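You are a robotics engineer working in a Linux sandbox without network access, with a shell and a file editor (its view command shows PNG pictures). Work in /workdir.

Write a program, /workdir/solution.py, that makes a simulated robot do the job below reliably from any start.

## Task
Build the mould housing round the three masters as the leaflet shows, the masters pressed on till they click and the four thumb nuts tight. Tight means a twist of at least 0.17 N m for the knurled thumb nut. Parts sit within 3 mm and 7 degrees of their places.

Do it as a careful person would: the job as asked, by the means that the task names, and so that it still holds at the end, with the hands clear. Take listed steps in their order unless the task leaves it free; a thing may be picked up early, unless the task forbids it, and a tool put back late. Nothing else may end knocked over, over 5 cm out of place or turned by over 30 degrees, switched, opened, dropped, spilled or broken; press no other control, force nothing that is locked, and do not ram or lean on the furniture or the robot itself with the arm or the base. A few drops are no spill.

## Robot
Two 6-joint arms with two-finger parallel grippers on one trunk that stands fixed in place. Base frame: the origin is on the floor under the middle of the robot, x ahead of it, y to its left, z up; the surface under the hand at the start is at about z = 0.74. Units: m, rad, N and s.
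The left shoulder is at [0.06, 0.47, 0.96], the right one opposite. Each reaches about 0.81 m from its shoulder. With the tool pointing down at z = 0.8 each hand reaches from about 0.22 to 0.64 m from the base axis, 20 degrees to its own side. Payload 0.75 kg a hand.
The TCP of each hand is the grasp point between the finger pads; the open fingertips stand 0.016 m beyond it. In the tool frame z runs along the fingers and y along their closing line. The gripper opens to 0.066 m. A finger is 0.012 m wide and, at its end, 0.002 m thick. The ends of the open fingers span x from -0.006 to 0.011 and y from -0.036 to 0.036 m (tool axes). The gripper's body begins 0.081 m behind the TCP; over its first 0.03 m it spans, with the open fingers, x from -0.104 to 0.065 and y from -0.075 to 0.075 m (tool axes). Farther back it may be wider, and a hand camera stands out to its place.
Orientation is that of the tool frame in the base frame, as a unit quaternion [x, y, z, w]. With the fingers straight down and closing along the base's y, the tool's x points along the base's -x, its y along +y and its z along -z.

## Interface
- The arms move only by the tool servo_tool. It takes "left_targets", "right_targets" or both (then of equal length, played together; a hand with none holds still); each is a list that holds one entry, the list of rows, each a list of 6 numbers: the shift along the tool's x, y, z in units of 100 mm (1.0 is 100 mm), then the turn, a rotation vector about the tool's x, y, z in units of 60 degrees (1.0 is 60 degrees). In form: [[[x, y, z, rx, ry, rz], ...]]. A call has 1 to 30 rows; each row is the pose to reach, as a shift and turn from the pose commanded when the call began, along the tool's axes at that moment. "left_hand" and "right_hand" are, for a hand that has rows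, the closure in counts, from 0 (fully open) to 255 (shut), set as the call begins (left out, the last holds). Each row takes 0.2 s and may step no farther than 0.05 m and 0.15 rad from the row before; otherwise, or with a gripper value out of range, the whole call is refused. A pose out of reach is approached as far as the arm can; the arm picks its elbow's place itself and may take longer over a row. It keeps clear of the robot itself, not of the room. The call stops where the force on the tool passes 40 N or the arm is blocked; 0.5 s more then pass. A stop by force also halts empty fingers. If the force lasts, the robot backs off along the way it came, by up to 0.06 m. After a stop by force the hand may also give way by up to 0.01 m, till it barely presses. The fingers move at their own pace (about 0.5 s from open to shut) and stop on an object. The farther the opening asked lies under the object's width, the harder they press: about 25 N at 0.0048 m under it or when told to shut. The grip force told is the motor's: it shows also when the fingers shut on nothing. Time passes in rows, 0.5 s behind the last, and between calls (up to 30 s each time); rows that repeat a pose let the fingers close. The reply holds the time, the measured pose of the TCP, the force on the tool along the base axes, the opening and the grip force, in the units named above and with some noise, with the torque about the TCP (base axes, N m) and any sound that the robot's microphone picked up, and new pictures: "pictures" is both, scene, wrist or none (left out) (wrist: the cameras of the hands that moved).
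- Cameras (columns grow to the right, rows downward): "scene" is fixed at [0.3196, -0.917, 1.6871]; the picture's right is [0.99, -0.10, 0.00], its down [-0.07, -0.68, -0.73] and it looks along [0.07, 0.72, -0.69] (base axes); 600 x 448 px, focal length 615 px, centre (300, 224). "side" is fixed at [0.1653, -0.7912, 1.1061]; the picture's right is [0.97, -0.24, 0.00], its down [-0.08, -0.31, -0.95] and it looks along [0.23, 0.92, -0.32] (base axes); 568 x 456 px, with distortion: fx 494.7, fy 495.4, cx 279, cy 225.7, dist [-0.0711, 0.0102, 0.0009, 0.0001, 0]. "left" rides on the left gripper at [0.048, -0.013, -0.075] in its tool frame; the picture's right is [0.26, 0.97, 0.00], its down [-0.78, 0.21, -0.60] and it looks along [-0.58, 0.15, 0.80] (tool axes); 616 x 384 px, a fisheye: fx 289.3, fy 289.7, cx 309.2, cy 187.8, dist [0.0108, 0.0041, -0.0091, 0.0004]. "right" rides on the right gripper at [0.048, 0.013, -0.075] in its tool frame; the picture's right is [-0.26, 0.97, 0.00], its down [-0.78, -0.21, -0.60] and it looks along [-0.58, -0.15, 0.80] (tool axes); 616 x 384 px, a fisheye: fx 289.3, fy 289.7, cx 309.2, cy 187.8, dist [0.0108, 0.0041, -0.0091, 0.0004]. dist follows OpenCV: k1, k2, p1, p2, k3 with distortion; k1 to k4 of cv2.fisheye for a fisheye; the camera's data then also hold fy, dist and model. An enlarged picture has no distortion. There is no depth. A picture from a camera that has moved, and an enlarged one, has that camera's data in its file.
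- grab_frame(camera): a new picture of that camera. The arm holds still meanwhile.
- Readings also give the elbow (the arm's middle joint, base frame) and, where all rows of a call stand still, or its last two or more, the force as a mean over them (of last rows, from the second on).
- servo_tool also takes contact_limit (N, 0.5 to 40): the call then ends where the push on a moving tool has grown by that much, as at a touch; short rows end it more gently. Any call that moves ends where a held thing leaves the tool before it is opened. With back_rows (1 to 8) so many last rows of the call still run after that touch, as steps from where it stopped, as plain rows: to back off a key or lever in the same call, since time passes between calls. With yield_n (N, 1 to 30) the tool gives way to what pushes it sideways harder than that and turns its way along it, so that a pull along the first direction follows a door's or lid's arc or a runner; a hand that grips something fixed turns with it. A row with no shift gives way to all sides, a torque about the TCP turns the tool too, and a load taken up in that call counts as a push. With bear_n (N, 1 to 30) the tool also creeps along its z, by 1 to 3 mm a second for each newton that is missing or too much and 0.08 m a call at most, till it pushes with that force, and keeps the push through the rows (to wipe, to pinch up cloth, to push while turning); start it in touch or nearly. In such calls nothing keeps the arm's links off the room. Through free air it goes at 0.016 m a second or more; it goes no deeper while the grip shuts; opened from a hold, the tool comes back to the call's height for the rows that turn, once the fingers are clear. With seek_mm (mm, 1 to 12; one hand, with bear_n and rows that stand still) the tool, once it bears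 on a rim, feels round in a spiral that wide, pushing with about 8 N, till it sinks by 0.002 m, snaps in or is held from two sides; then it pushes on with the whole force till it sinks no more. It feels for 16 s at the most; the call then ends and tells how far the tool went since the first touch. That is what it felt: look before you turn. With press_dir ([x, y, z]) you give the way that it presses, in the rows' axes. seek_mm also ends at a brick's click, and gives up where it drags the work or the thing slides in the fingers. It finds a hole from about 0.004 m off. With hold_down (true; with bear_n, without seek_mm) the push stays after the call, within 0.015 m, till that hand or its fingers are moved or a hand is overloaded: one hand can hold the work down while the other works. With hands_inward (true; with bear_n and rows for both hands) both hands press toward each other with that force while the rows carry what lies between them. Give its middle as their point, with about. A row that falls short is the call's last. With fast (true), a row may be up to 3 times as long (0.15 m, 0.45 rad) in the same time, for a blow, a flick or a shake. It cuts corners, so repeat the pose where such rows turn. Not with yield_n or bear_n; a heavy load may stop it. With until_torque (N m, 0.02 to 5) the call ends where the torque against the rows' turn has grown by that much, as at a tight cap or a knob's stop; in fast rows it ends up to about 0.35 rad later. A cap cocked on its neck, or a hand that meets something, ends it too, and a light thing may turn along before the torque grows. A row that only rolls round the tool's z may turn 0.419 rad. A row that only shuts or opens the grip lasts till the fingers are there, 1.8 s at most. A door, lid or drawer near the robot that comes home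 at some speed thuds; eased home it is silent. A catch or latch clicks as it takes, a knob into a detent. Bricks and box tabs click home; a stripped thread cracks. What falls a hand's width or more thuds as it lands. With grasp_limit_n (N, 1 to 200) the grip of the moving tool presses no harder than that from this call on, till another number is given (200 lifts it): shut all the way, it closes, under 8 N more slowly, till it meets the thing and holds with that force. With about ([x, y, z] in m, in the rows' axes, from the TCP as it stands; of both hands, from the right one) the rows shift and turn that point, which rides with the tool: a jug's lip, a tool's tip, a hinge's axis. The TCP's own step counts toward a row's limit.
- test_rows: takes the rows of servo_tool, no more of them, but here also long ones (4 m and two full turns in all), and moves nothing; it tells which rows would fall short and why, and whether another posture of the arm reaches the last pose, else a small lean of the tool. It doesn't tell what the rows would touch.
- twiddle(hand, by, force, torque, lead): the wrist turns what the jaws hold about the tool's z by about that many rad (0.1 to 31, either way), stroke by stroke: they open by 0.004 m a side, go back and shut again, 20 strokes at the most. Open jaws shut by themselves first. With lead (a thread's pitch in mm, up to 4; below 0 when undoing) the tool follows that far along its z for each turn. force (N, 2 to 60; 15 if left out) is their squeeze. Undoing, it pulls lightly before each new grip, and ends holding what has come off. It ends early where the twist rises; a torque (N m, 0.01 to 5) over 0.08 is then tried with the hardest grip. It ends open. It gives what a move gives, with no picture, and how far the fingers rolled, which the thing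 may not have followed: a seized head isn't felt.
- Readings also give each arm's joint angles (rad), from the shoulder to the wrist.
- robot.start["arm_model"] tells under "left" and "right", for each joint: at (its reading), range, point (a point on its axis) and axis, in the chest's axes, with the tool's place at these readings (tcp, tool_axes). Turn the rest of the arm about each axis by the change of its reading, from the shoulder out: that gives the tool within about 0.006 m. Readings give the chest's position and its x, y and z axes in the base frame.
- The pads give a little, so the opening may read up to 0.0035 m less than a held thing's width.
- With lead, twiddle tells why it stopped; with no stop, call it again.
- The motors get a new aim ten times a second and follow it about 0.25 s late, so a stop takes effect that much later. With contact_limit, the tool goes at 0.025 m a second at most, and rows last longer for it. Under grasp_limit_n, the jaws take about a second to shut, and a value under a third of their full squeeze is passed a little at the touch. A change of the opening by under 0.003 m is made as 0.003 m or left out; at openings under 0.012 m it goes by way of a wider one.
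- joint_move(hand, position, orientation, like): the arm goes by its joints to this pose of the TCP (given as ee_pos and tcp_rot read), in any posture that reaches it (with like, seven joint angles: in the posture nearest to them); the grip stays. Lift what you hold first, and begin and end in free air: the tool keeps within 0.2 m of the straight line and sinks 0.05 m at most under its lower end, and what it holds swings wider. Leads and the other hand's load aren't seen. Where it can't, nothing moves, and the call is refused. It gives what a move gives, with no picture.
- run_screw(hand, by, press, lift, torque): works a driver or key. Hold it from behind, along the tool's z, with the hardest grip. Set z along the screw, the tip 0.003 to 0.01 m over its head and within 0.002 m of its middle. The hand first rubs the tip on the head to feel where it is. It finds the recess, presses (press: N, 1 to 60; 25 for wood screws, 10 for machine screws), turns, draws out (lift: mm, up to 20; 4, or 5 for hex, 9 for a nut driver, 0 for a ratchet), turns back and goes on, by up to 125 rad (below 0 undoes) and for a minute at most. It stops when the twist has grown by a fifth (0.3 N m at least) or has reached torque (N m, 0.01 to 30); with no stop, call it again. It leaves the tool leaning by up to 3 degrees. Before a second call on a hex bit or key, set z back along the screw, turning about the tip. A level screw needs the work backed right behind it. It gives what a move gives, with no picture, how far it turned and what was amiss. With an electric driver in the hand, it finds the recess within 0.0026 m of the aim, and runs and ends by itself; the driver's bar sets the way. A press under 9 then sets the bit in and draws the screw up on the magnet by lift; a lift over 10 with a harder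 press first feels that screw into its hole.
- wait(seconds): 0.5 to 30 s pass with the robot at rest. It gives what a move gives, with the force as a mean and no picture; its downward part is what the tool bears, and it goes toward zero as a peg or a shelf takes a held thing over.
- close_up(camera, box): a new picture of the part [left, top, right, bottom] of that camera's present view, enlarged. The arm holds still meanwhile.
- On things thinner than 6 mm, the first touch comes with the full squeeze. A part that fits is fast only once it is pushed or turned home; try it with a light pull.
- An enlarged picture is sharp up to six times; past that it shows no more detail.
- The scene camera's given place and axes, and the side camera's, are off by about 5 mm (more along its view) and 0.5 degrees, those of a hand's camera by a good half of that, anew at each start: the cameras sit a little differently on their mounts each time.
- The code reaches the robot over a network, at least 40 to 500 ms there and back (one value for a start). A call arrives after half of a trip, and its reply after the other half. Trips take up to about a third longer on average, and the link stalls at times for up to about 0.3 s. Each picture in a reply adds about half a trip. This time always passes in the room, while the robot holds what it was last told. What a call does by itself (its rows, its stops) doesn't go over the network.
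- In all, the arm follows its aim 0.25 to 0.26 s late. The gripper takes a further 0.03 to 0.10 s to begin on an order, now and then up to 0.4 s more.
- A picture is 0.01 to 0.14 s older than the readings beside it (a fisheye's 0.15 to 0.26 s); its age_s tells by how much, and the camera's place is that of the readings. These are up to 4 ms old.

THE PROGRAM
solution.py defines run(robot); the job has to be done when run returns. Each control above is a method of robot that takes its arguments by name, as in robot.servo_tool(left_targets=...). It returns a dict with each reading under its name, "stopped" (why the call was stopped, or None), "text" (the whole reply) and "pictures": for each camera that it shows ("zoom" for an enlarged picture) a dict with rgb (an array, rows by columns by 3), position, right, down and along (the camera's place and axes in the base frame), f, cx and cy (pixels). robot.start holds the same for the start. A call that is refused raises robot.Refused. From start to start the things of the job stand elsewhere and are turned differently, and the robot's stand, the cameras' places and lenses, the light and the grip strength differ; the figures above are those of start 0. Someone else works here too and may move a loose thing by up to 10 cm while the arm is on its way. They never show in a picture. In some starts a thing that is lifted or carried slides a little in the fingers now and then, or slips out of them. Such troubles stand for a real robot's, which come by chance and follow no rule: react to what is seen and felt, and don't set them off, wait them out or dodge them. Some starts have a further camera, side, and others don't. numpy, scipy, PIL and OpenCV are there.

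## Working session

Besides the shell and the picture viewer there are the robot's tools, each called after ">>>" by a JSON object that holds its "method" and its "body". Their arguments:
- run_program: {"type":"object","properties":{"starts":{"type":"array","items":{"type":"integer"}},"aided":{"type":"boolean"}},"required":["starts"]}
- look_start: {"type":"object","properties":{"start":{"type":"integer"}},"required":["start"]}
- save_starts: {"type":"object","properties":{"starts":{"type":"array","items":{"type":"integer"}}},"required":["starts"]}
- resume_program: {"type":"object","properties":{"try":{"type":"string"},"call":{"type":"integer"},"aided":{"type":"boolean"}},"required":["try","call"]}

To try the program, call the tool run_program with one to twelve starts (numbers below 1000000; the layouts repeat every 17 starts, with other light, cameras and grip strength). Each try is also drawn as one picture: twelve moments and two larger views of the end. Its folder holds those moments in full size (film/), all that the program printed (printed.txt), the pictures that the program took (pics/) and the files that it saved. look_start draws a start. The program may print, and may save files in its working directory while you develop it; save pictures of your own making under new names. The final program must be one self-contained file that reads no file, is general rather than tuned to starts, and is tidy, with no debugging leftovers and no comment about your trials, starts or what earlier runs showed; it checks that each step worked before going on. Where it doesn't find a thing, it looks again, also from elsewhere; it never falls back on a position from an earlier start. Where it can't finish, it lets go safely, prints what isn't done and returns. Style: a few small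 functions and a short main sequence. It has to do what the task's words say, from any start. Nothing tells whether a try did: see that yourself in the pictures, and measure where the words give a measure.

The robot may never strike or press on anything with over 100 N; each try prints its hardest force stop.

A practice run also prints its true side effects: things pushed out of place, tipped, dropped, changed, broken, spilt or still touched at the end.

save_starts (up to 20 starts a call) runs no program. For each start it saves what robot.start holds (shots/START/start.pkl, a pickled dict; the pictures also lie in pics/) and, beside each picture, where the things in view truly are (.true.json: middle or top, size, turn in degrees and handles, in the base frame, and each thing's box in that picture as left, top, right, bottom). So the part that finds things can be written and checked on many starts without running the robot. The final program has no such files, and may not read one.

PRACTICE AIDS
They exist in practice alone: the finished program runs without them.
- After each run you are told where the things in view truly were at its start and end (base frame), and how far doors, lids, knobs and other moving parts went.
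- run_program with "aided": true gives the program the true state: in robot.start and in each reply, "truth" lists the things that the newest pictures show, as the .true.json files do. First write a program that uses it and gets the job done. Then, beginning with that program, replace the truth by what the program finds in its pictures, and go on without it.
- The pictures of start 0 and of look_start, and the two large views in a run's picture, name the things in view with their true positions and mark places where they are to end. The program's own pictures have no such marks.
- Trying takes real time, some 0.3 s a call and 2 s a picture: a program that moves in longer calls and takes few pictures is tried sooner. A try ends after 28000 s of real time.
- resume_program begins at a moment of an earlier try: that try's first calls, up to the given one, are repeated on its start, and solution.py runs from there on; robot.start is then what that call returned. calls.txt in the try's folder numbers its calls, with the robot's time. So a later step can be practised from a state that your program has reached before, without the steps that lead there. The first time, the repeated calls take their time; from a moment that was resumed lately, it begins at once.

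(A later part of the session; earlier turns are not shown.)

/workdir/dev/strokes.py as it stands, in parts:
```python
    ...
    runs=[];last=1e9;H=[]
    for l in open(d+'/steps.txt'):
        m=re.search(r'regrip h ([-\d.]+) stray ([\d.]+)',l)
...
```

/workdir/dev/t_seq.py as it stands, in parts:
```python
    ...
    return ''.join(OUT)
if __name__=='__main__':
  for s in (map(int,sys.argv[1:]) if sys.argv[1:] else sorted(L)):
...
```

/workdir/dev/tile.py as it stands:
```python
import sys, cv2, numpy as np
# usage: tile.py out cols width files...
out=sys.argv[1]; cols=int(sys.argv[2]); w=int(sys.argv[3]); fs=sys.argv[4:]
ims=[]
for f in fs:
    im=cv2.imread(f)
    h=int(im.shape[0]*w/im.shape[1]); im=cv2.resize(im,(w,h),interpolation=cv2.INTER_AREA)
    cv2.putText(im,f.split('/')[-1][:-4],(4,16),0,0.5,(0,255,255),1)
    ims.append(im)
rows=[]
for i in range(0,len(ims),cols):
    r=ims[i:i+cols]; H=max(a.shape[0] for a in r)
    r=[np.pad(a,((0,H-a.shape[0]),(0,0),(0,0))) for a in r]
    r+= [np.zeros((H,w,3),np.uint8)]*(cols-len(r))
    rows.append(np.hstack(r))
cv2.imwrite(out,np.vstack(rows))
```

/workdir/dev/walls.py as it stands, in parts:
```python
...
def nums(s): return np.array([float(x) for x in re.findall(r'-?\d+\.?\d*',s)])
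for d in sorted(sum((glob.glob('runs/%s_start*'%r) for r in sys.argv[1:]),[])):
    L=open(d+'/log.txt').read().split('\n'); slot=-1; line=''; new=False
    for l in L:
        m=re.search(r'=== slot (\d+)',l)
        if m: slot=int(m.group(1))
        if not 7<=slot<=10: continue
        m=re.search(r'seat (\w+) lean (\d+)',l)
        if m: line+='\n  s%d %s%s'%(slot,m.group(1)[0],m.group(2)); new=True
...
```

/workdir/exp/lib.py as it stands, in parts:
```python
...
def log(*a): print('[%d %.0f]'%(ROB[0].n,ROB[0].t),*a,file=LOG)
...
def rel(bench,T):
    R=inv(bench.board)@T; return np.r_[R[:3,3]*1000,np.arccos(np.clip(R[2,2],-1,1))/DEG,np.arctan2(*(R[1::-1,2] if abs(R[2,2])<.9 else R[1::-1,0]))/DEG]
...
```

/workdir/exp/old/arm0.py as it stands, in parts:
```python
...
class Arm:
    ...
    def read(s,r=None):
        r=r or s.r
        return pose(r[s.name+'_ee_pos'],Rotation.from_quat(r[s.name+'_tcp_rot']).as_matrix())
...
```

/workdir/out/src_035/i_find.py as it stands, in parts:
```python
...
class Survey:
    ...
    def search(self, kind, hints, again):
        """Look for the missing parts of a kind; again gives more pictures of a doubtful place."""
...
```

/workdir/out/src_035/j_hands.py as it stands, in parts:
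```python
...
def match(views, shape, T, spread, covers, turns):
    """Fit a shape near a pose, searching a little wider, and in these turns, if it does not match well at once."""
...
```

```bash
cd /workdir && cat > /tmp/ctx.py <<'E'
import sys,re
run,pat,n=sys.argv[1],sys.argv[2],int(sys.argv[3])
import glob
for f in sorted(glob.glob('runs/%s/log.txt'%run)):
    L=open(f).read().split('\n')
    for i,l in enumerate(L):
        if 'TROUBLE' in l and pat in l:
            print('==',f)
            for x in L[max(0,i-n):i]: print(re.sub(r'\s+',' ',x)[:150])
            for x in L[i+1:i+3]: print('   >',re.sub(r'\s+',' ',x)[:200])
E
python3 /tmp/ctx.py '035_start*' 'nut is not seen in its place' 6
```

```text
== runs/035_start101/log.txt
[1350 2028] 126 plate [-3.1 1.9 0. 0. -0.8] sup 0.79 122
[1360 2040] gate h 2.6 stray 0.34 load 1.6 w 23.7
[1366 2046] end h 2.5 stray 0.97 load 1.8 w 23.7
[1371 2051] 127 byframe [ -4.4 0.3 48. 0.2 179.4] sup 0.73 106
[1371 2051] 128 plate [-2.9 1.6 0. 0. -0.6] sup 0.89 93
[1372 2051] 129 nut fit [ 33.4 75.5 61.9 0. 134.4] sup 0.23 73 change [ 4.4 4.8 -0.2 0. 0. -0. ]
   > [1405 2119] 130 byframe [ -4. -0.3 48. 0.2 179.4] sup 0.62 1174
   > [1405 2119] 131 plate [-3. 1.1 0. 0. -0.5] sup 0.67 1103
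== runs/035_start101/log.txt
[1587 2469] 155 plate [-5.7 0.2 0. 0. -0.2] sup 0.86 164
[1601 2485] gate h 3.8 stray 1.24 load 3.9 w 23.8
[1610 2494] end h 3.9 stray 1.68 load 1.6 w 23.8
[1618 2500] 156 byframe [ -6.6 -0.8 48. 0.2 179.8] sup 0.83 310
[1618 2500] 157 plate [-5.5 0.5 0. 0. -0.2] sup 0.84 257
[1619 2500] 158 nut fit [ -52. -76.3 62. 0. -150.2] sup 0.10 60 change [-0.5 2. -0.1 -0. -0. 0. ]
   > [1653 2572] 159 byframe [ -6.4 -2.1 48. 0.2 179.8] sup 0.61 1199
   > [1653 2572] 160 plate [-5.3 -0.2 -0. 0. -0.2] sup 0.67 972
== runs/035_start101/log.txt
[1705 2657] 170 plate [-8.4 -0.7 0. 0. -0.6] sup 0.54 79
[1713 2667] gate h 3.8 stray 0.44 load 2.3 w 22.1
[1719 2673] end h 3.9 stray 1.26 load 2.9 w 22.1
[1726 2679] 171 byframe [ -5.9 -1.6 48. 0.2 179.9] sup 0.52 183
[1726 2679] 172 plate [-4.9 -0.3 -0. 0. -0.1] sup 0.79 67
[1727 2679] 173 nut fit [-53.3 -74.6 62.1 0. 164.9] sup 0.10 71 change [ 0.9 -0.8 0. 0. 0. -0. ]
   > [1761 2751] 174 byframe [ -6.3 -1.3 48. 0.2 179.9] sup 0.61 1195
   > [1761 2751] 175 plate [-5.3 0.4 -0. 0. -0.2] sup 0.67 966
== runs/035_start101/log.txt
[2044 3282] 212 plate [-5.3 3. -0. 0. -0.6] sup 0.86 209
[2058 3298] gate h 4.1 stray 1.10 load 0.4 w 23.7
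[2071 3310] end h 2.4 stray 1.27 load 1.8 w 23.7
[2077 3316] 213 byframe [ -6.5 1.8 48. 0.2 179.3] sup 0.44 149
[2077 3316] 214 plate [-5.2 2.9 -0. 0. -0.6] sup 0.92 128
[2078 3316] 215 nut fit [-49.9 78.7 61.9 0. -30.6] sup 0.01 88 change [-0.6 0. -0.1 0. -0. 0. ]
   > [2111 3383] 216 byframe [ -6.4 2.3 48. 0.2 179.5] sup 0.61 1044
   > [2111 3383] 217 plate [-5.3 3.2 -0.1 0. -0.5] sup 0.74 671
== runs/035_start85/log.txt
[1061 1332] 113 plate [ 1.8 -0.6 0. 0. 0.2] sup 0.81 84
[1074 1344] gate h 2.2 stray 0.65 load 3.9 w 22.2
[1079 1348] end h 2.2 stray 0.80 load 1.6 w 22.2
[1086 1353] 114 byframe [ 0.8 -1.4 48. 0.3 -179.8] sup 0.73 265
[1086 1353] 115 plate [ 1.9 -0.1 0. 0. 0.2] sup 0.83 238
[1087 1353] 116 nut fit [ 46.6 75.1 63.1 0. -179.8] sup 0.29 67 change [ 0. -0. 1. -0. -0. -0.]
   > [1121 1417] 117 byframe [ 1. -1. 48. 0.3 -179.7] sup 0.65 1205
   > [1121 1417] 118 plate [2. 0.1 0. 0. 0.3] sup 0.71 1068
== runs/035_start90/log.txt
[1278 1677] 137 plate [-1.8 -0.8 0. 0. 0.3] sup 0.78 86
[1282 1682] gate h 4.8 stray 0.45 load 2.6 w 23.6
[1302 1699] end h 1.9 stray 0.39 load 0.8 w 23.6
[1309 1704] 138 byframe [ -2.7 -1.9 48.1 0.4 -179.7] sup 0.82 190
[1309 1704] 139 plate [-1.4 -0.4 0. 0. 0.4] sup 0.88 58
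[1310 1704] 140 nut fit [-52.7 -79.4 66.2 179.4 90.1] sup 0.19 71 change [ 4.6 -4. 4.1 0. -179.5 0.1]
   > [1343 1767] 141 byframe [ -1.4 -2.9 48. 0.4 -179.9] sup 0.56 965
   > [1343 1767] 142 plate [-0.4 -1.7 0. 0. 0. ] sup 0.66 688
== runs/035_start90/log.txt
[1362 1800] 147 plate [-0.5 -1.4 0. 0. 0.3] sup 0.67 218
[1370 1808] gate h 2.3 stray 0.44 load 1.1 w 22.4
[1379 1815] end h 1.2 stray 1.94 load 3.3 w 22.0
[1385 1820] 148 byframe [ -1.8 -1.9 48. 0.4 -179.7] sup 0.75 317
[1385 1820] 149 plate [-0.3 -0.1 0. 0. 0.3] sup 0.76 154
[1386 1820] 150 nut fit [-50.1 -73.2 63.4 0.1 90.1] sup 0.29 89 change [ 1.6 2.3 1.2 -0. 0.1 0.1]
   > [1419 1883] 151 byframe [ -1.7 -1.9 48. 0.4 -179.6] sup 0.61 961
   > [1419 1883] 152 plate [-0.5 -0.6 0. 0. 0.3] sup 0.66 708
== runs/035_start96/log.txt
[1263 1844] 134 plate [ 0.6 -2.8 -0. 0. -0.8] sup 0.88 247
[1277 1860] gate h 4.6 stray 0.40 load 0.2 w 22.3
[1316 1899] end h 2.6 stray 0.75 load 1.3 w 22.1
[1322 1905] 135 byframe [ -0.5 -3.7 47.2 0.2 179.1] sup 0.60 178
[1322 1905] 136 plate [ 0.4 -2.7 -0. 0. -0.8] sup 0.91 157
[1323 1905] 137 nut fit [-42.8 -72.6 62.4 0.1 44.2] sup 0.36 88 change [ 5.2 1.3 0.3 0.1 0.1 -0. ]
   > [1356 1973] 138 byframe [ -0.7 -4.3 47.2 0.2 179.3] sup 0.70 981
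   > [1356 1973] 139 plate [ 0.3 -3.1 -0. 0. -0.7] sup 0.71 884
== runs/035_start96/log.txt
[1491 2189] 163 plate [-3.8 -5.8 0. 0. -1.1] sup 0.54 63
[1506 2206] gate h 2.4 stray 0.71 load 2.2 w 23.4
[1513 2213] end h 1.8 stray 0.30 load 2.4 w 22.1
[1520 2219] 164 byframe [ -1.9 -5.9 47.3 0.2 178.7] sup 0.83 185
[1520 2219] 165 plate [-0.8 -5.2 0. 0. -1.5] sup 0.86 60
[1521 2219] 166 nut fit [ -43.9 68.4 62.1 0. -136.5] sup 0.18 65 change [ 1.7 1.8 -0. -0. 0. 0. ]
   > [1555 2292] 167 byframe [ -0.7 -5.4 47.3 0.2 178.5] sup 0.71 807
   > [1555 2292] 168 plate [ 0.4 -4.5 0. 0. -1.5] sup 0.78 576
== runs/035_start99/log.txt
[1162 1609] 120 plate [ 2.1 -5.1 0. 0. 0.4] sup 0.52 157
[1169 1617] gate h 3.8 stray 0.07 load 2.6 w 23.2
[1179 1626] end h 2.4 stray 0.48 load 2.5 w 22.3
[1186 1632] 121 byframe [ 0.9 -3. 48.2 0.2 -179.6] sup 0.66 288
[1186 1632] 122 plate [ 2.2 -1.3 0. 0. 0.4] sup 0.83 85
[1187 1632] 123 nut fit [ 42.3 68.3 62. 0. 105.2] sup 0.33 87 change [-2.8 3.2 -0.1 -0. -0. -0.1]
   > [1220 1696] 124 byframe [ 1.5 -2.8 48.2 0.2 -179.6] sup 0.68 1146
   > [1220 1696] 125 plate [ 2.6 -1.4 -0. 0. 0.3] sup 0.75 1091
== runs/035_start99/log.txt
[1237 1730] 130 plate [ 2.2 -1.1 0. 0. 0.3] sup 0.75 106
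[1247 1740] gate h 3.3 stray 0.25 load 1.6 w 23.9
[1255 1748] end h 2.0 stray 1.43 load 3.2 w 23.8
[1262 1753] 131 byframe [ 1.1 -2.7 48.2 0.2 -179.6] sup 0.65 254
[1262 1753] 132 plate [ 2.6 -1.1 -0. 0. 0.4] sup 0.76 142
[1263 1753] 133 nut fit [ 39.3 68.5 61.7 0.1 -29.8] sup 0.36 88 change [-3.1 -5.9 -0.4 -0.1 -0. -0. ]
   > [1296 1817] 134 byframe [ 1.7 -2.7 48.1 0.2 -179.6] sup 0.67 1148
   > [1296 1817] 135 plate [ 2.8 -1.3 -0. 0. 0.3] sup 0.72 1091
```

```bash
cd /workdir && R=runs/035_start; python3 dev/tile.py out/t.jpg 4 400 ${R}101/s129.jpg ${R}101/s158.jpg ${R}101/s173.jpg ${R}101/s215.jpg ${R}85/s116.jpg ${R}90/s140.jpg ${R}90/s150.jpg ${R}96/s137.jpg ${R}96/s166.jpg ${R}99/s123.jpg ${R}99/s133.jpg
```

```text
(no output)
```

View /workdir/out/t.jpg

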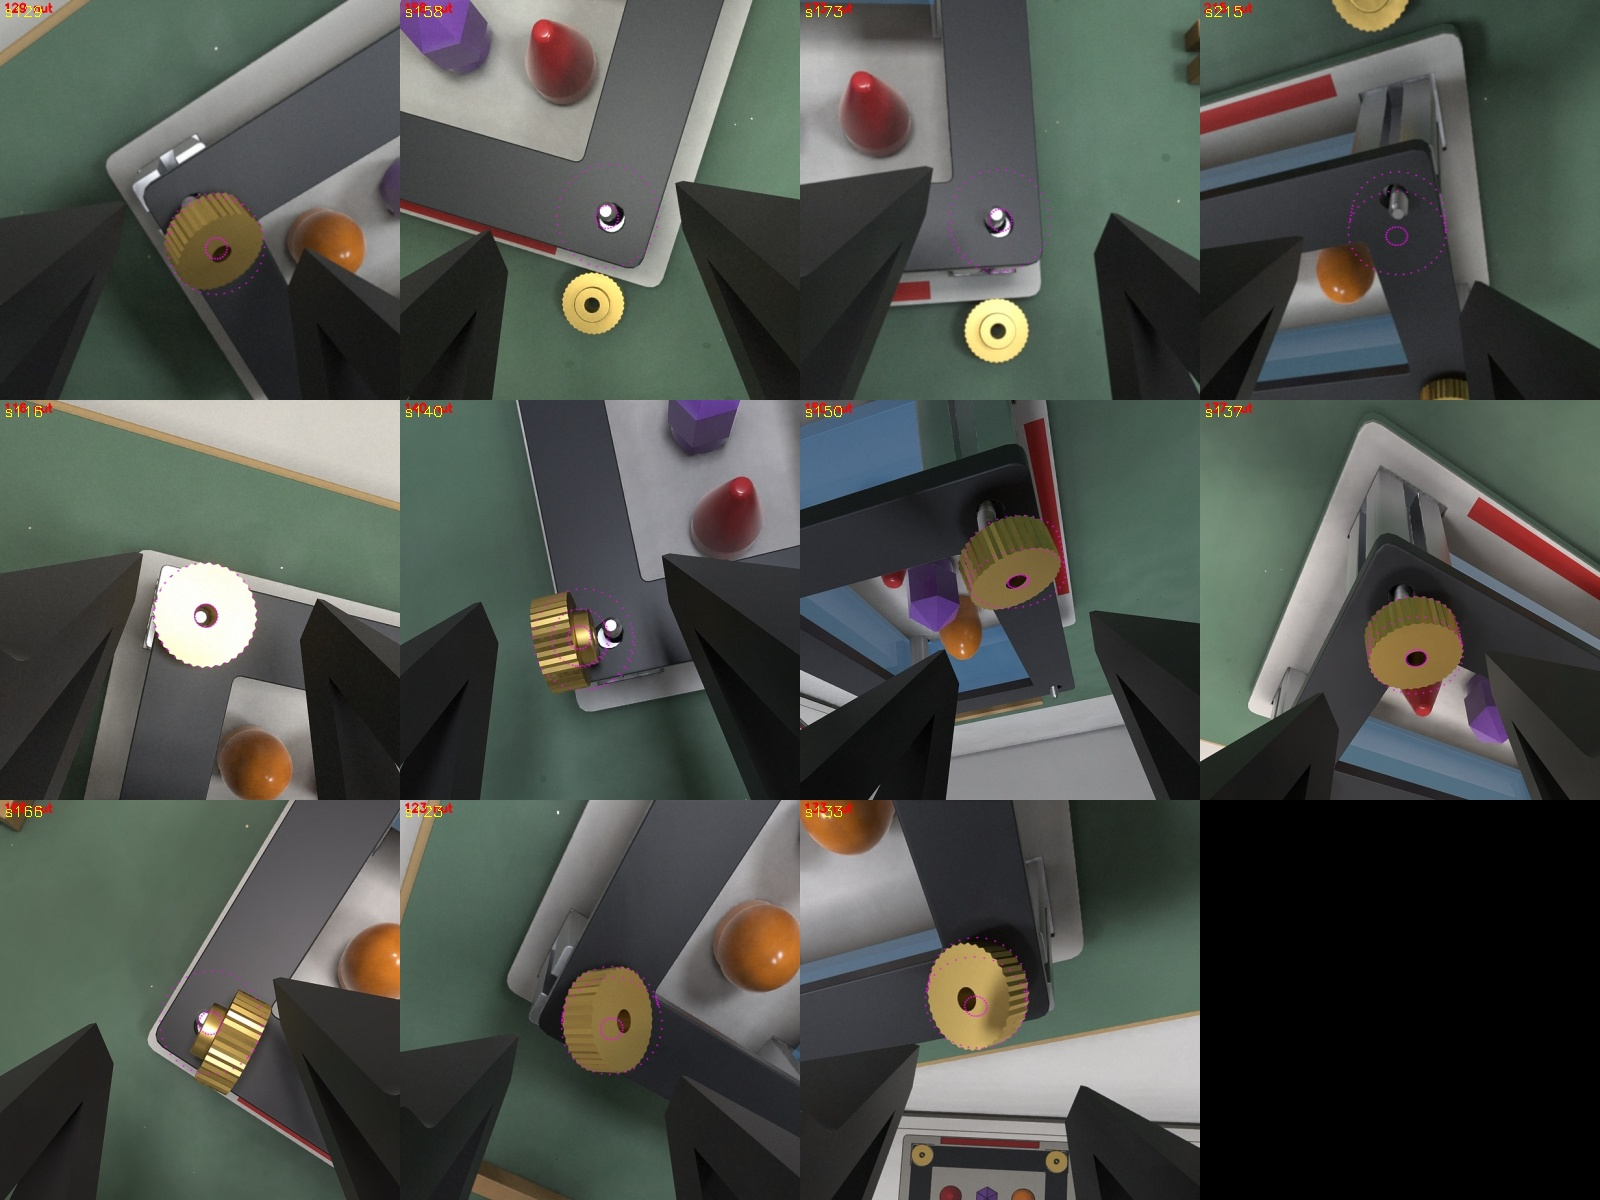

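```bash
cd /workdir && cat > dev/rel.py <<'E'
"""Digest of nut releases: python3 dev/rel.py RUN [full]"""
import sys,re,glob,os
import numpy as np
rows=[]
for run in sys.argv[1].split(','):
  for d in sorted(glob.glob('runs/%s_start*'%run)):
    L=open(d+'/log.txt').read().split('\n'); S={}
    for l in open(d+'/steps.txt'):
        m=re.match(r'\[(\d+)\] ([lr]) dz (\S+) h (\S+) miss \[(.*?)\] rot \[(.*?)\] load (\S+) w (\S+)',l)
        if m: S[int(m[1])]=(m[2],float(m[3]),float(m[4]),np.array(m[5].split(),float),np.array(m[6].split(),float),float(m[7]),float(m[8]))
    slot=None
    for i,l in enumerate(L):
        m=re.search(r'=== slot (\d+)',l)
        if m: slot=int(m[1])
        m=re.search(r' seat (\w+) lean (\d+)',l)
        if m: lean=int(m[2])
        m=re.match(r'\[(\d+) .*gate',l)
        if m: gate=int(m[1])
        m=re.match(r'\[(\d+) .* end h',l)
        if m and slot>=12:
            end=int(m[1]); nxt=[x for x in L[i+1:i+6] if 'nut' in x or 'gate' in x]
            if not nxt or 'held' in nxt[0]: res='retry'
            else:
                j=L.index(nxt[0]); res='BAD' if 'TROUBLE' in L[j+1] else 'ok'
                sup=re.search(r'sup (\S+)',nxt[0]); res+=' %s'%(sup and sup[1])
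            seq=[(k,)+S[k] for k in range(gate+1,end+8) if k in S]
            rows.append((d[5:],slot,lean,gate,end,res,seq))
if __name__=='__main__':
  for d,slot,lean,gate,end,res,seq in rows:
    pre=[s for s in seq if s[0]<=end]; post=[s for s in seq if s[0]>end]
    low=min(pre,key=lambda s:s[3])
    print('%-13s %d ln%2d %4d n%2d %-8s hmin %4.1f'%(d,slot,lean,end,end-gate,res,low[3]),'|',' '.join('%.1f/%.1f/%.0f'%(s[3],np.hypot(*s[4]),s[6]) for s in pre[-6:]),'| tilt %.1f'%np.hypot(*pre[-1][5][:2]),'w',pre[-1][7])
E
python3 dev/rel.py 035 | sort -k6,7 | cut -c5-
```

```text
start85   13 ln30 1079 n 5 BAD 0.29 hmin  2.0 | 2.2/0.8/4 2.2/0.8/5 2.1/0.8/8 2.0/0.9/10 2.2/0.8/2 | tilt 0.2 w 22.2
start100  15 ln29 1280 n 5 ok 0.68  hmin  0.6 | 0.8/0.4/-1 0.7/0.4/2 0.7/0.4/3 0.6/0.4/7 0.7/2.0/-2 | tilt 0.6 w 22.2
start88   13 ln15 1259 n 5 ok 0.62  hmin  2.4 | 2.4/0.3/6 2.4/0.3/7 2.4/0.3/6 2.4/0.4/10 2.5/0.4/3 | tilt 0.2 w 22.1
start96   14 ln16 1400 n 5 ok 0.73  hmin  1.2 | 1.2/0.4/7 1.2/0.4/8 1.4/0.5/9 1.4/0.4/10 1.4/0.4/3 | tilt 0.5 w 22.1
start98   15 ln29 1389 n 5 ok 0.65  hmin  1.6 | 1.9/0.3/5 1.8/0.9/9 1.6/1.1/7 1.6/1.4/7 1.6/1.5/3 | tilt 0.4 w 22.2
start101  13 ln14 1366 n 6 BAD 0.23 hmin  2.3 | 2.6/0.3/1 2.5/0.3/3 2.6/0.7/3 2.4/2.0/4 2.3/2.3/7 2.5/0.9/2 | tilt 0.4 w 23.7
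start101  14 ln39 1719 n 6 BAD 0.10 hmin  3.4 | 3.4/0.3/3 3.4/0.3/4 3.5/0.5/4 3.4/1.1/6 3.9/1.8/6 3.9/1.2/3 | tilt 0.6 w 22.1
start100  14 ln15 1168 n 6 ok 0.66  hmin  1.2 | 2.9/0.6/1 2.8/0.5/2 1.9/0.5/2 1.2/0.3/9 1.2/0.2/11 1.2/0.2/4 | tilt 0.6 w 22.2
start87   12 ln30 1023 n 6 ok 0.75  hmin -0.1 | 0.0/0.4/2 0.1/0.3/4 0.0/0.2/4 -0.1/0.2/5 -0.1/0.1/7 0.1/0.3/-0 | tilt 0.1 w 22.2
start92   12 ln15  904 n 6 ok 0.68  hmin  1.5 | 1.7/0.4/6 1.7/0.4/6 1.5/0.4/8 1.5/0.2/6 1.5/0.1/8 1.5/0.1/6 | tilt 0.3 w 22.3
start95   12 ln41 1067 n 6 ok 0.57  hmin  1.1 | 1.3/0.5/1 1.3/0.5/4 1.3/0.6/4 1.2/0.7/6 1.2/0.8/8 1.1/0.7/4 | tilt 0.0 w 22.1
start95   13 ln39 1289 n 6 ok 0.35  hmin  2.0 | 2.2/0.1/2 2.0/0.2/6 2.1/0.4/6 2.1/0.4/7 2.1/0.5/6 2.1/0.5/5 | tilt 0.4 w 23.5
start97   13 ln30 1146 n 6 ok 0.64  hmin  0.9 | 0.9/0.4/6 0.9/0.4/6 0.9/0.4/7 0.9/0.5/9 0.9/0.6/10 1.0/0.5/3 | tilt 0.2 w 22.4
start99   14 ln15 1486 n 6 ok 0.70  hmin  1.6 | 1.8/0.6/4 1.8/0.5/7 1.8/0.6/8 1.7/0.5/9 1.6/0.6/10 1.7/0.6/4 | tilt 0.2 w 23.9
start96   15 ln31 1513 n 7 BAD 0.18 hmin  1.8 | 2.4/1.3/4 2.4/1.2/4 2.4/1.2/4 2.3/1.3/5 2.1/1.8/6 1.8/0.3/2 | tilt 0.4 w 22.1
start101  15 ln41 2176 n 7 ok 0.68  hmin -0.2 | 0.0/0.6/3 0.1/0.7/5 -0.1/0.8/9 -0.2/0.8/10 -0.2/0.9/11 -0.0/0.9/4 | tilt 0.4 w 22.2
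start99   15 ln40 1603 n 7 ok 0.63  hmin  1.6 | 1.7/0.6/2 1.6/0.6/6 1.6/0.6/5 1.6/0.8/8 1.6/0.9/7 1.8/0.8/0 | tilt 0.1 w 22.3
start99   13 ln15 1255 n 8 BAD 0.36 hmin  1.9 | 1.9/0.6/3 1.9/0.1/5 1.9/0.2/7 2.0/1.3/9 2.0/1.5/10 2.0/1.4/3 | tilt 1.1 w 23.8
start100  13 ln14 1045 n 8 ok 0.73  hmin -0.6 | -0.2/0.2/5 -0.2/0.3/6 -0.3/0.3/8 -0.3/0.4/10 -0.5/0.8/12 -0.6/1.0/8 | tilt 0.6 w 23.0
start88   15 ln40 1554 n 8 ok 0.54  hmin  0.0 | 0.3/0.2/4 0.2/0.4/5 0.0/0.8/9 0.0/0.7/9 0.1/0.8/8 0.3/0.4/1 | tilt 0.3 w 22.1
start90   14 ln40 1544 n 8 ok 0.31  hmin  1.6 | 1.9/1.5/2 1.7/0.6/2 1.7/0.6/3 1.6/0.7/3 1.6/0.9/6 1.7/0.1/1 | tilt 0.6 w 22.0
start95   14 ln30 1423 n 8 ok 0.70  hmin -0.0 | 0.2/0.5/3 0.2/0.6/2 0.2/0.5/4 0.1/0.4/7 -0.0/0.4/9 0.1/0.4/3 | tilt 0.4 w 22.7
start96   12 ln15 1030 n 8 ok 0.66  hmin  1.4 | 1.6/0.8/-2 1.5/0.6/4 1.5/0.5/3 1.5/0.5/5 1.4/0.4/7 1.6/0.6/-3 | tilt 0.3 w 22.1
start97   15 ln40 1396 n 8 ok 0.32  hmin  1.4 | 1.4/0.7/1 1.4/0.6/1 1.5/0.7/4 1.4/0.7/7 1.4/0.6/10 1.4/0.7/2 | tilt 0.8 w 22.4
start101  14 ln30 1610 n 9 BAD 0.10 hmin  3.8 | 3.9/0.5/5 3.9/0.4/6 3.9/0.4/7 3.9/0.3/7 3.8/0.6/8 3.9/1.7/2 | tilt 0.9 w 23.8
start90   14 ln40 1379 n 9 BAD 0.29 hmin  1.2 | 1.6/1.2/4 1.6/1.3/6 1.3/2.0/6 1.3/2.5/7 1.2/2.7/9 1.2/1.9/3 | tilt 0.4 w 22.0
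start100  12 ln13  917 n 9 ok 0.60  hmin  0.6 | 0.9/0.8/0 0.9/0.7/1 0.7/0.2/2 0.7/0.3/2 0.6/0.5/8 2.0/0.6/-2 | tilt 0.0 w 22.2
start88   14 ln15 1442 n 9 ok 0.73  hmin  0.1 | 0.3/0.4/2 0.2/0.3/3 0.2/0.2/6 0.1/0.2/7 0.1/0.1/8 0.2/0.1/4 | tilt 0.5 w 22.4
start97   12 ln29 1004 n 9 ok 0.67  hmin -0.7 | -0.6/0.7/3 -0.6/0.8/5 -0.7/0.9/6 -0.7/1.0/8 -0.7/0.9/8 -0.7/0.8/2 | tilt 0.3 w 23.2
start101  15 ln14 2071 n13 BAD 0.01 hmin  2.3 | 2.4/1.1/3 2.4/0.6/2 2.4/0.5/5 2.3/0.5/6 2.3/0.5/6 2.4/1.3/2 | tilt 0.3 w 23.7
start90   14 ln41 1302 n20 BAD 0.19 hmin  1.7 | 2.0/0.3/1 2.0/0.4/3 2.0/0.4/3 1.9/0.2/6 1.9/0.7/6 1.9/0.4/1 | tilt 0.3 w 23.6
start96   14 ln15 1316 n39 BAD 0.36 hmin  2.6 | 3.2/0.7/1 3.1/0.8/4 3.1/0.9/5 3.1/0.9/4 3.1/0.9/7 2.6/0.7/1 | tilt 0.3 w 22.1
start87   15 ln 0 1552 n 7 ok 0.70  hmin  1.8 | 2.4/0.5/3 1.9/0.4/7 1.9/0.4/8 1.9/0.5/10 1.8/0.6/11 1.9/0.5/3 | tilt 0.3 w 22.2
start99   13 ln 0 1179 n10 BAD 0.33 hmin  2.3 | 2.5/1.0/5 2.4/0.9/6 2.4/0.8/7 2.4/0.5/8 2.3/0.4/10 2.4/0.5/2 | tilt 0.4 w 22.3
start87   13 ln 3 1257 n11 ok 0.70  hmin  1.8 | 1.9/0.7/4 1.9/0.7/6 1.9/0.7/6 1.9/0.6/7 1.8/0.6/8 1.8/0.5/2 | tilt 0.7 w 22.2
start90   14 ln 0 1664 n32 ok 0.71  hmin -1.6 | -1.0/0.5/-1 -1.0/0.5/1 -1.1/0.4/3 -1.1/0.4/3 -1.1/0.3/8 -1.0/0.4/-1 | tilt 1.0 w 22.0
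start101  14 ln39 1854 n31 ok 0.49  hmin  1.8 | 1.9/1.0/5 1.9/0.9/5 1.9/0.8/6 1.8/0.7/9 1.9/0.7/8 1.9/0.7/2 | tilt 1.0 w 22.1
start99   13 ln18 1369 n39 ok 0.49  hmin  2.5 | 2.6/1.1/6 2.6/1.0/5 2.6/1.0/6 2.5/1.0/8 2.7/0.8/10 2.8/0.7/1 | tilt 1.4 w 22.3
start85   15 ln30 1402 n23 ok 0.63  hmin  2.2 | 2.3/0.9/8 2.3/0.9/8 2.3/0.8/10 2.2/0.6/12 2.2/0.7/12 2.3/0.6/5 | tilt 0.9 w 22.2
start101  13 ln15 1476 n44 ok 0.65  hmin  0.1 | 0.7/0.7/1 1.0/2.3/1 0.3/2.9/-1 0.1/3.2/6 0.1/3.0/5 0.4/2.5/-3 | tilt 0.7 w 22.2
start85   14 ln15 1261 n23 ok 0.66  hmin  0.2 | 0.3/0.4/4 0.3/0.4/5 0.3/0.4/7 0.2/0.5/8 0.2/0.5/9 0.3/0.5/3 | tilt 0.5 w 22.2
start92   13 ln15 1041 n19 ok 0.66  hmin -0.5 | -0.2/0.4/3 -0.3/0.5/5 -0.3/0.6/6 -0.3/0.7/6 -0.5/0.9/10 -0.4/0.7/3 | tilt 0.9 w 23.7
start96   15 ln40 1598 n12 ok 0.66  hmin  0.9 | 0.9/0.8/4 1.0/0.7/4 1.0/0.8/5 1.0/0.9/6 0.9/1.2/9 1.0/1.1/3 | tilt 0.4 w 22.1
start98   12 ln16 1018 n18 ok 0.66  hmin -0.2 | -0.2/0.4/6 -0.1/0.4/1 -0.1/0.4/3 -0.1/0.5/3 -0.1/0.5/6 0.0/0.4/-3 | tilt 0.7 w 22.2
start85   12 ln15  954 n21 ok 0.67  hmin -0.1 | 0.0/0.3/-0 0.1/0.4/-1 -0.1/0.1/7 -0.1/0.1/6 -0.1/0.1/7 -0.0/0.0/2 | tilt 0.6 w 22.2
start90   13 ln15 1044 n17 ok 0.68  hmin  0.9 | 1.1/0.4/4 1.0/0.3/7 1.0/0.2/8 1.0/0.2/9 0.9/0.1/10 1.0/0.0/4 | tilt 0.6 w 22.0
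start101  12 ln40 1071 n15 ok 0.69  hmin  0.4 | 0.6/0.8/2 0.5/0.8/4 0.5/0.8/3 0.5/0.6/4 0.4/0.9/7 0.6/0.5/-0 | tilt 0.4 w 22.2
start95   15 ln13 1610 n24 ok 0.69  hmin  1.4 | 1.4/0.6/2 1.5/0.5/3 1.4/0.6/6 1.4/0.6/7 1.4/0.6/8 1.4/0.6/1 | tilt 0.7 w 22.4
start96   13 ln14 1162 n13 ok 0.69  hmin  0.6 | 1.3/0.9/1 0.6/0.4/5 0.6/0.2/7 0.7/0.0/7 0.7/0.2/9 0.6/0.2/0 | tilt 0.5 w 22.1
start98   14 ln15 1273 n10 ok 0.69  hmin  0.5 | 0.5/0.2/3 0.5/0.2/4 0.5/0.2/5 0.5/0.2/7 0.5/0.3/8 0.6/0.2/0 | tilt 0.6 w 23.8
start88   12 ln29 1100 n11 ok 0.70  hmin -0.8 | -0.6/0.4/1 -0.7/0.5/4 -0.8/0.6/6 -0.8/0.7/7 -0.8/0.6/5 -0.5/0.3/-1 | tilt 0.4 w 22.1
start92   14 ln15 1162 n11 ok 0.70  hmin  0.2 | 0.3/0.5/3 0.3/0.4/4 0.2/0.4/7 0.2/0.2/9 0.2/0.2/10 0.2/0.3/1 | tilt 0.4 w 22.3
start97   14 ln15 1273 n14 ok 0.70  hmin  1.2 | 1.3/0.8/6 1.3/0.9/8 1.3/0.8/5 1.2/0.8/5 1.2/0.9/7 1.4/0.5/-3 | tilt 0.6 w 22.4
start98   13 ln15 1154 n21 ok 0.71  hmin -0.4 | -0.3/0.1/3 -0.4/1.4/7 -0.3/1.5/7 -0.4/1.6/8 -0.3/1.7/6 -0.3/1.4/-1 | tilt 1.0 w 22.2
start99   12 ln30 1019 n10 ok 0.71  hmin  0.5 | 0.7/0.1/4 0.6/0.0/6 0.6/0.0/7 0.6/0.2/9 0.5/0.4/8 0.5/0.4/5 | tilt 0.2 w 23.6
start90   12 ln15  900 n17 ok 0.73  hmin  0.3 | 0.4/0.2/-1 0.5/0.2/0 0.4/0.4/1 0.3/1.0/5 0.3/1.1/7 0.4/0.1/-1 | tilt 0.5 w 23.6
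start92   15 ln29 1344 n32 ok 0.73  hmin  1.0 | 1.1/0.4/-0 1.1/0.4/0 1.1/0.4/2 1.1/0.4/2 1.0/0.4/6 1.1/0.4/-1 | tilt 0.4 w 23.2
start87   14 ln29 1392 n27 ok 0.74  hmin  0.1 | 0.2/0.3/6 0.1/0.3/7 0.2/0.3/5 0.2/0.3/7 0.1/0.2/8 0.5/1.9/-0 | tilt 0.9 w 22.2
start90   14 ln29 1208 n40 retry    hmin  4.7 | 4.9/1.7/3 5.0/0.6/4 5.0/0.1/4 5.0/0.5/5 5.0/0.9/6 5.0/0.8/2 | tilt 1.6 w 22.0
```

```bash
cd /workdir && R=runs/035_start; python3 dev/tile.py out/t.jpg 4 450 ${R}101/s126.jpg ${R}101/s155.jpg ${R}101/s170.jpg ${R}101/s212.jpg ${R}90/s137.jpg ${R}90/s147.jpg ${R}96/s134.jpg ${R}96/s163.jpg ${R}99/s120.jpg ${R}99/s130.jpg; grep -A22 -B8 '^\[1705 ' ${R}101/log.txt | cut -c1-170 | head -30; cat src/bb_kit.py | sed -n 1,146p
```

```text
[1671 2607]    rest left lean 40 [424.9 327.2 763.4]
[1674 2615]    164 nut held fit [-145.4  235.3   19.7   89.7 -105.4] sup 0.52 111 change [ 0.2 -0.   0.1 -0.1  0.6 -0. ]
[1687 2629]    165 nut  fit [-142.4  234.5   -0.1   89.6 -104.7] sup 0.50 128 change [-0.4 -0.4 -0.3 -0.3  0.4 -0. ]
[1687 2629]  plan nut [-142.  235.   -0.   90. -105.]  cost 3.6 left angle 40 w 25 cpu 190
[1689 2634]    166 nut  fit [-142.6  233.3    0.    89.7 -104.5] sup 0.51 87 change [ 0.1 -0.2  1.2  0.2 -0.1  0.2]
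[1701 2647]    167 nut held fit [-141.3  233.2   34.2   88.4 -104. ] sup 0.52 59 change [-1.   0.2 -0.9  0.2  1.3 -0. ]
[1701 2647]    seat left lean 39 [-45.  -75.   62.1]
[1704 2657]    168 nut held fit [-84.7 -72.9  82.8   0.5 165.1] sup 0.67 58 change [ 0.1 -0.1  1.4  0.3  0.7 -0. ]
[1705 2657]    169 byframe [ -5.8  -1.9  48.    0.2 179.8] sup 0.71 98
[1705 2657]    170 plate [-8.4 -0.7  0.   0.  -0.6] sup 0.54 79
[1713 2667]     gate h 3.8 stray 0.44 load 2.3 w 22.1
[1719 2673]     end h 3.9 stray 1.26 load 2.9 w 22.1
[1726 2679]    171 byframe [ -5.9  -1.6  48.    0.2 179.9] sup 0.52 183
[1726 2679]    172 plate [-4.9 -0.3 -0.   0.  -0.1] sup 0.79 67
[1727 2679]    173 nut  fit [-53.3 -74.6  62.1   0.  164.9] sup 0.10 71 change [ 0.9 -0.8  0.   0.   0.  -0. ]
[1727 2679] TROUBLE seat:2176 < fill:2184 < persist:2233 the nut is not seen in its place
[1761 2751]    174 byframe [ -6.3  -1.3  48.    0.2 179.9] sup 0.61 1195
[1761 2751]    175 plate [-5.3  0.4 -0.   0.  -0.2] sup 0.67 966
[1761 2751] STOCK 12 views; missing [] cpu 200
[1761 2751]    nut [31, -354, -11, 90, 68]; nut [-86, -79, -6, 0, 161]
[1761 2751]  plan nut [-86. -79.  -6.   0. 161.]  cost 3.0 left angle 30 w 25 cpu 202
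[1763 2765]    176 nut  fit [-86.1 -79.8  -3.4 178.8 -19.5] sup 0.58 89 change [  -0.2    0.6    2.2   -0.9 -178.8    0.2]
[1763 2765]  plan nut [-86. -80.  -6. 180. -20.]  cost 9.4 left angle 130 w 25 cpu 203
[1765 2769]    177 nut  fit [-85.7 -80.   -3.8 179.7 -20.2] sup 0.62 141 change [ 0.4  0.1 -1.7 -0.3 -0.1  0.7]
[1778 2783]    178 nut held fit [-86.5 -80.   27.5 178.1 175.1] sup 0.67 109 change [-1.1  0.2  0.2  0.9  0.4 -0. ]
[1778 2783]    rest left lean 39 [424.9 327.2 763.4]
[1781 2791]    179 nut held fit [-143.7  234.5   21.5   89.9 -104.8] sup 0.52 109 change [ 0.2 -0.1  0.1  0.3  0.3 -0. ]
[1794 2805]    180 nut  fit [-144.5  234.4    0.2   89.6 -105.7] sup 0.50 127 change [-0.1  0.2 -0.2 -0.7  0.4 -0.1]
[1794 2805]  plan nut [-144.  234.    0.   90. -106.]  cost 3.6 left angle 40 w 25 cpu 204
[1796 2810]    181 nut  fit [-144.7  233.1    0.    89.9 -105.4] sup 0.52 88 change [-0.2 -0.1  1.3  0.3 -0.3 -0.2]


# ---------------------------------------------------------------- the kit, in millimetres

STUDS = np.array([[-45, 75], [-45, -75], [45, 75], [45, -75]])
STUD_TOP, POCKET_DEPTH, BOARD_DEPTH, TABLE_DEPTH = 57.3, 3, 12, 23
PEG_PITCH, PEG_TOP = 40, 6.2
FINGERTIP, PINCH = np.array([3.75, 0, 15.5]) * MM, np.array([3.75, 0, 14.5]) * MM


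def plate_shape():
    edges = [mark(ring(oblong(67.5, 97.5, 5), 0), 1, "white", 3 * MM),
             mark(ring(oblong(3.25, 54.75), 0, (-62.5, 0)), 1, "red", 3 * MM)]
    bodies = [prism(oblong(67.5, 97.5), -BOARD_DEPTH, 0)]
    for at in STUDS:
        edges.append(mark(ring(oblong(12.88, 12.88), 0, at), 1, "any", 3 * MM))
        stud = [(2.5, 0), (2.5, STUD_TOP - 6), (2.5, STUD_TOP - 1.5), (1.3, STUD_TOP)]
        edges += [loft(lathe(part, 20, at), step=step * MM, foot=False) for part, step in ((stud[:2], 3), (stud[1:], 0.5))]
        bodies.append(lathe(stud[::2], 8, at))
    for y in (-PEG_PITCH, 0, PEG_PITCH):
        peg = [(3, 0), (3, PEG_TOP - 1), (2, PEG_TOP)]
        edges.append(loft(lathe(peg, 20, (0, y))))
        bodies.append(lathe(peg[:2], 8, (0, y)))
    return Shape(edges, bodies)


def master_shape(tone, *pieces):
    """A master from pieces, each a profile and its number of sides, with the hole in its foot."""
    hole = mark(ring(circle(3.5, 24), pieces[0][0][0][1]), -1)
    return Shape([loft(lathe(profile, sides), tone) for profile, sides in pieces] + [hole],
                 [lathe(profile, min(sides, 18)) for profile, sides in pieces])


def post_shape():
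    side = np.r_[[[11.88, -2.9], [5.95, -2.9], [5.95, 2.9], [11.88, 2.9]], oblong(11.88, 11.88, 1.3)[:6]]
    outline = np.concatenate([side @ np.linalg.matrix_power([[0, 1], [-1, 0]], k) for k in range(4)])
    bores = [mark(ring(circle(3.5, 24), 23.9 * end), end) for end in (1, -1)]
    corners = [prism(oblong(4.49, 4.49), -23.9, 23.9, at) for at in oblong(7.39, 7.39)]
    return Shape([loft(prism(outline, -23.9, 23.9))] + bores, [prism(oblong(5.95, 5.95), -23.9, 23.9)] + corners)


def wall_shape(half_length):
    slab = prism(oblong(2, half_length), -22, 22)
    return Shape([loft(slab, "blue")], [slab])


def frame_shape():
    edges = [loft(prism(oblong(57, 87, 4), -3, 3), "any", 3 * MM)]
    for face in (1, -1):
        edges.append(mark(ring(oblong(33.2, 63.2, 2.5), 3 * face), face, "any", 3 * MM))
        edges += [mark(ring(circle(3.9, 24), 3 * face, at), face) for at in STUDS]
    bars = [prism(oblong(12, 87), -3, 3, (x, 0)) for x in (45, -45)]
    return Shape(edges, bars + [prism(oblong(57, 12), -3, 3, (0, y)) for y in (75, -75)])


def nut_shape():
    disc, collar = lathe([(12.3, -2.5), (12.3, 6.5)]), lathe([(6.7, -6.5), (6.7, -2.5)])
    bores = [mark(ring(circle(2.73, 24), 6.5 * end), end) for end in (1, -1)]
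    return Shape([loft(disc, "brass"), loft(collar)] + bores, [disc[:, ::2], collar[:, ::3]])


def finger_rings(half_opening, side):
    """Cross-sections of a finger in the tool's axes, from its root to its tip."""
    sections = [(-76, -22, 22, 5, 29), (-58, -30, 30, 6, 29), (-25, -15.6, 17, 3.55, 18), (15.5, -1.2, 8.7, -0.35, 1.5)]
    rings = []
    for z, left, right, inner, outer in sections:
        outline = np.array([[right, outer], [left, outer], [left, inner], [right, inner]]) + (0, half_opening)
        rings.append(ring((outline * (1, side))[::side], z))
    return np.array(rings)


def block(x, y, z):
    return np.array(list(itertools.product(x, y, z))) * MM


@functools.cache
def finger_shape(half_opening):
    fingers = [finger_rings(half_opening, side) for side in (1, -1)]
    return Shape([loft(rings[2:], "black", foot=False) for rings in fingers],
                 [rings[k:k + 2] for rings in fingers for k in (2, 1, 0)])


def palm_shape():
    """The fingers' rail, both camera housings and the wrist."""
    rail = np.r_[block((-23, 23), (-77, 77), (-73, -112)), block((-40, 30), (-30, 30), (-85, -112))]
    cube = np.r_[block((20, 66), (-26, 26), (-86,)), block((52,), (-26, 26), (-98, -73))]
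    box = np.r_[block((-122, -40), (-23, 23), (-110, -141)), block((-106,), (-23, 23), (-93,))]
    return Shape([], [rail, cube, box, block((-40, 40), (-40, 40), (-110, -240))])


PLATE, PALM = plate_shape(), palm_shape()
COLLAR = Shape([mark(ring(circle(6.7, 24), 10.5), step=MM)], [lathe([(6.7, 6.5), (6.7, 10.5)], 12)])
OVERTURN = shift(z=4 * MM) @ rot_y(np.pi)


def grasps(width, points, angles, spin=0, roll=0, risk=0):
    """Tool poses that pinch a part at these points across its y (turned by spin and roll), leaned by these angles."""
    turned = rot_z(spin * DEG) @ rot_x(roll * DEG)
    return [(pose(np.array(point) * MM) @ turned @ rot_y(np.pi + side * angle * DEG) @ pose(-PINCH), width * MM, risk)
            for point in points for angle in angles for side in ((1, -1) if angle % 180 else (1,))]


class Kind:
    """A kind of part: its shape about its middle, the turns that leave it the same, how it lies and how it is held."""

    def __init__(self, name, shape, tone, spins, flips, rests, holds, topple=0, leans=()):
        self.name, self.shape, self.tone, self.round = name, shape, tone, spins == 24
        self.spins, self.flips, self.stances, self.topple = spins, flips, rests, topple
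        self.likes = (rot_z(np.arange(spins) * 2 * np.pi / spins) @ rot_y(np.arange(flips) * np.pi)[:, None]).reshape(-1, 4, 4)
        self.rests = [self.grounded(rot_y(tilt * DEG) @ rot_z(spin * DEG)) for tilt, spin in rests]
        self.grasps, self.widths, self.risks = map(np.array, zip(*holds))
        self.lies = [rot_z(np.arange(0, 360 // (flips if tilt % 180 else spins), 15) * DEG) @ rot_y(tilt * DEG) @ rot_z(spin * DEG)
                     for tilt, spin in rests + [(lean, 0) for lean in leans]]
        self.half = np.abs(shape.corners).max(0)

    def grounded(self, T):
        return shift(z=-apply(T, self.shape.corners)[:, 2].min()) @ T


def wall_kind(name, half_length, places):
    holds = grasps(4, [(0, y, 12) for y in places], (0, 15, 30, 38, 46, 54, 61, 68), 90)
    by_edges = grasps(44, [(0, y, 0) for y in (0, half_length - 12)], (65, 78, 90, 102, 115), roll=90)
    holds += [(T @ shift(z=-1.5 * MM), width, 2) for T, width, _ in by_edges]
    return Kind(name, wall_shape(half_length), "blue", 2, 2, [(0, 0), (90, 0)], holds)


ANGLES = (0, 15, 30, 45, 60, 75, 90, 105, 120, 140)
EGG_PROFILE = [(12.2, -17), (12.2, -7), (12.94, -5), (12.94, -1), (12.5, 3), (11.1, 7), (9.84, 10), (7.8, 13),
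               (5.6, 15), (3.55, 16.3), (1, 17)]
EGG = Kind("egg", master_shape("orange", (EGG_PROFILE, 36)), "orange", 24, 1, [(0, 0), (105, 0)],
           grasps(25, [(0, 0, -9)], ANGLES), 24)
CONE = Kind("cone", master_shape("red", ([(12, -18), (12, -7.7), (3.3, 17), (2.6, 18)], 36)), "red", 24, 1,
            [(0, 0), (109, 0)], grasps(24, [(0, 0, -11.5)], ANGLES), 26)
CRYSTAL = Kind("crystal", master_shape("purple", ([(11.1, -18), (11.1, -10.1)], 36), ([(13, -10.1), (13, 6.9), (0.3, 18)], 6)),
               "purple", 6, 1, [(0, 0), (90, 90)],
               grasps(22.5, [(0, 0, -5)], ANGLES[:-1]) + grasps(26, [(0, 0, -3)], ANGLES[3:], 90), 20)
POST = Kind("post", post_shape(), "any", 4, 2, [(0, 0), (90, 0)],
            grasps(24, [(0, 0, 9)], (0, 15, 30, 40, 50, 60, 75, 90)) + grasps(32.6, [(0, 0, 9)], (30, 40, 50), 45, risk=3)
            + grasps(48, [(0, 0, 0)], (0, 15, 30, 45), roll=90, risk=1), 10)
LONG_WALL, SHORT_WALL = wall_kind("long wall", 68, (-52, -32, 0, 32, 52)), wall_kind("short wall", 38, (-20, 0, 20))
FRAME = Kind("frame", frame_shape(), "black", 2, 2, [(0, 0)],
             grasps(24, [(0, 75, -0.5)], (0, 15, 30)) + grasps(24, [(45, y, -0.5) for y in (-20, 0, 20)], (0, 15, 30), 90))
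NUT = Kind("nut", nut_shape(), "brass", 24, 1, [(0, 0), (90, 0), (180, 0)],
           grasps(24.6, [(0, 0, 1)], (0, 15, 30, 40, 50, 60, 90, 130, 180)), 24, leans=(28, 55))
MASTERS, WALLS = (EGG, CRYSTAL, CONE), (LONG_WALL, SHORT_WALL)
KIT = {FRAME: 1, LONG_WALL: 2, SHORT_WALL: 2, EGG: 1, CRYSTAL: 1, CONE: 1, NUT: 4, POST: 4}
```

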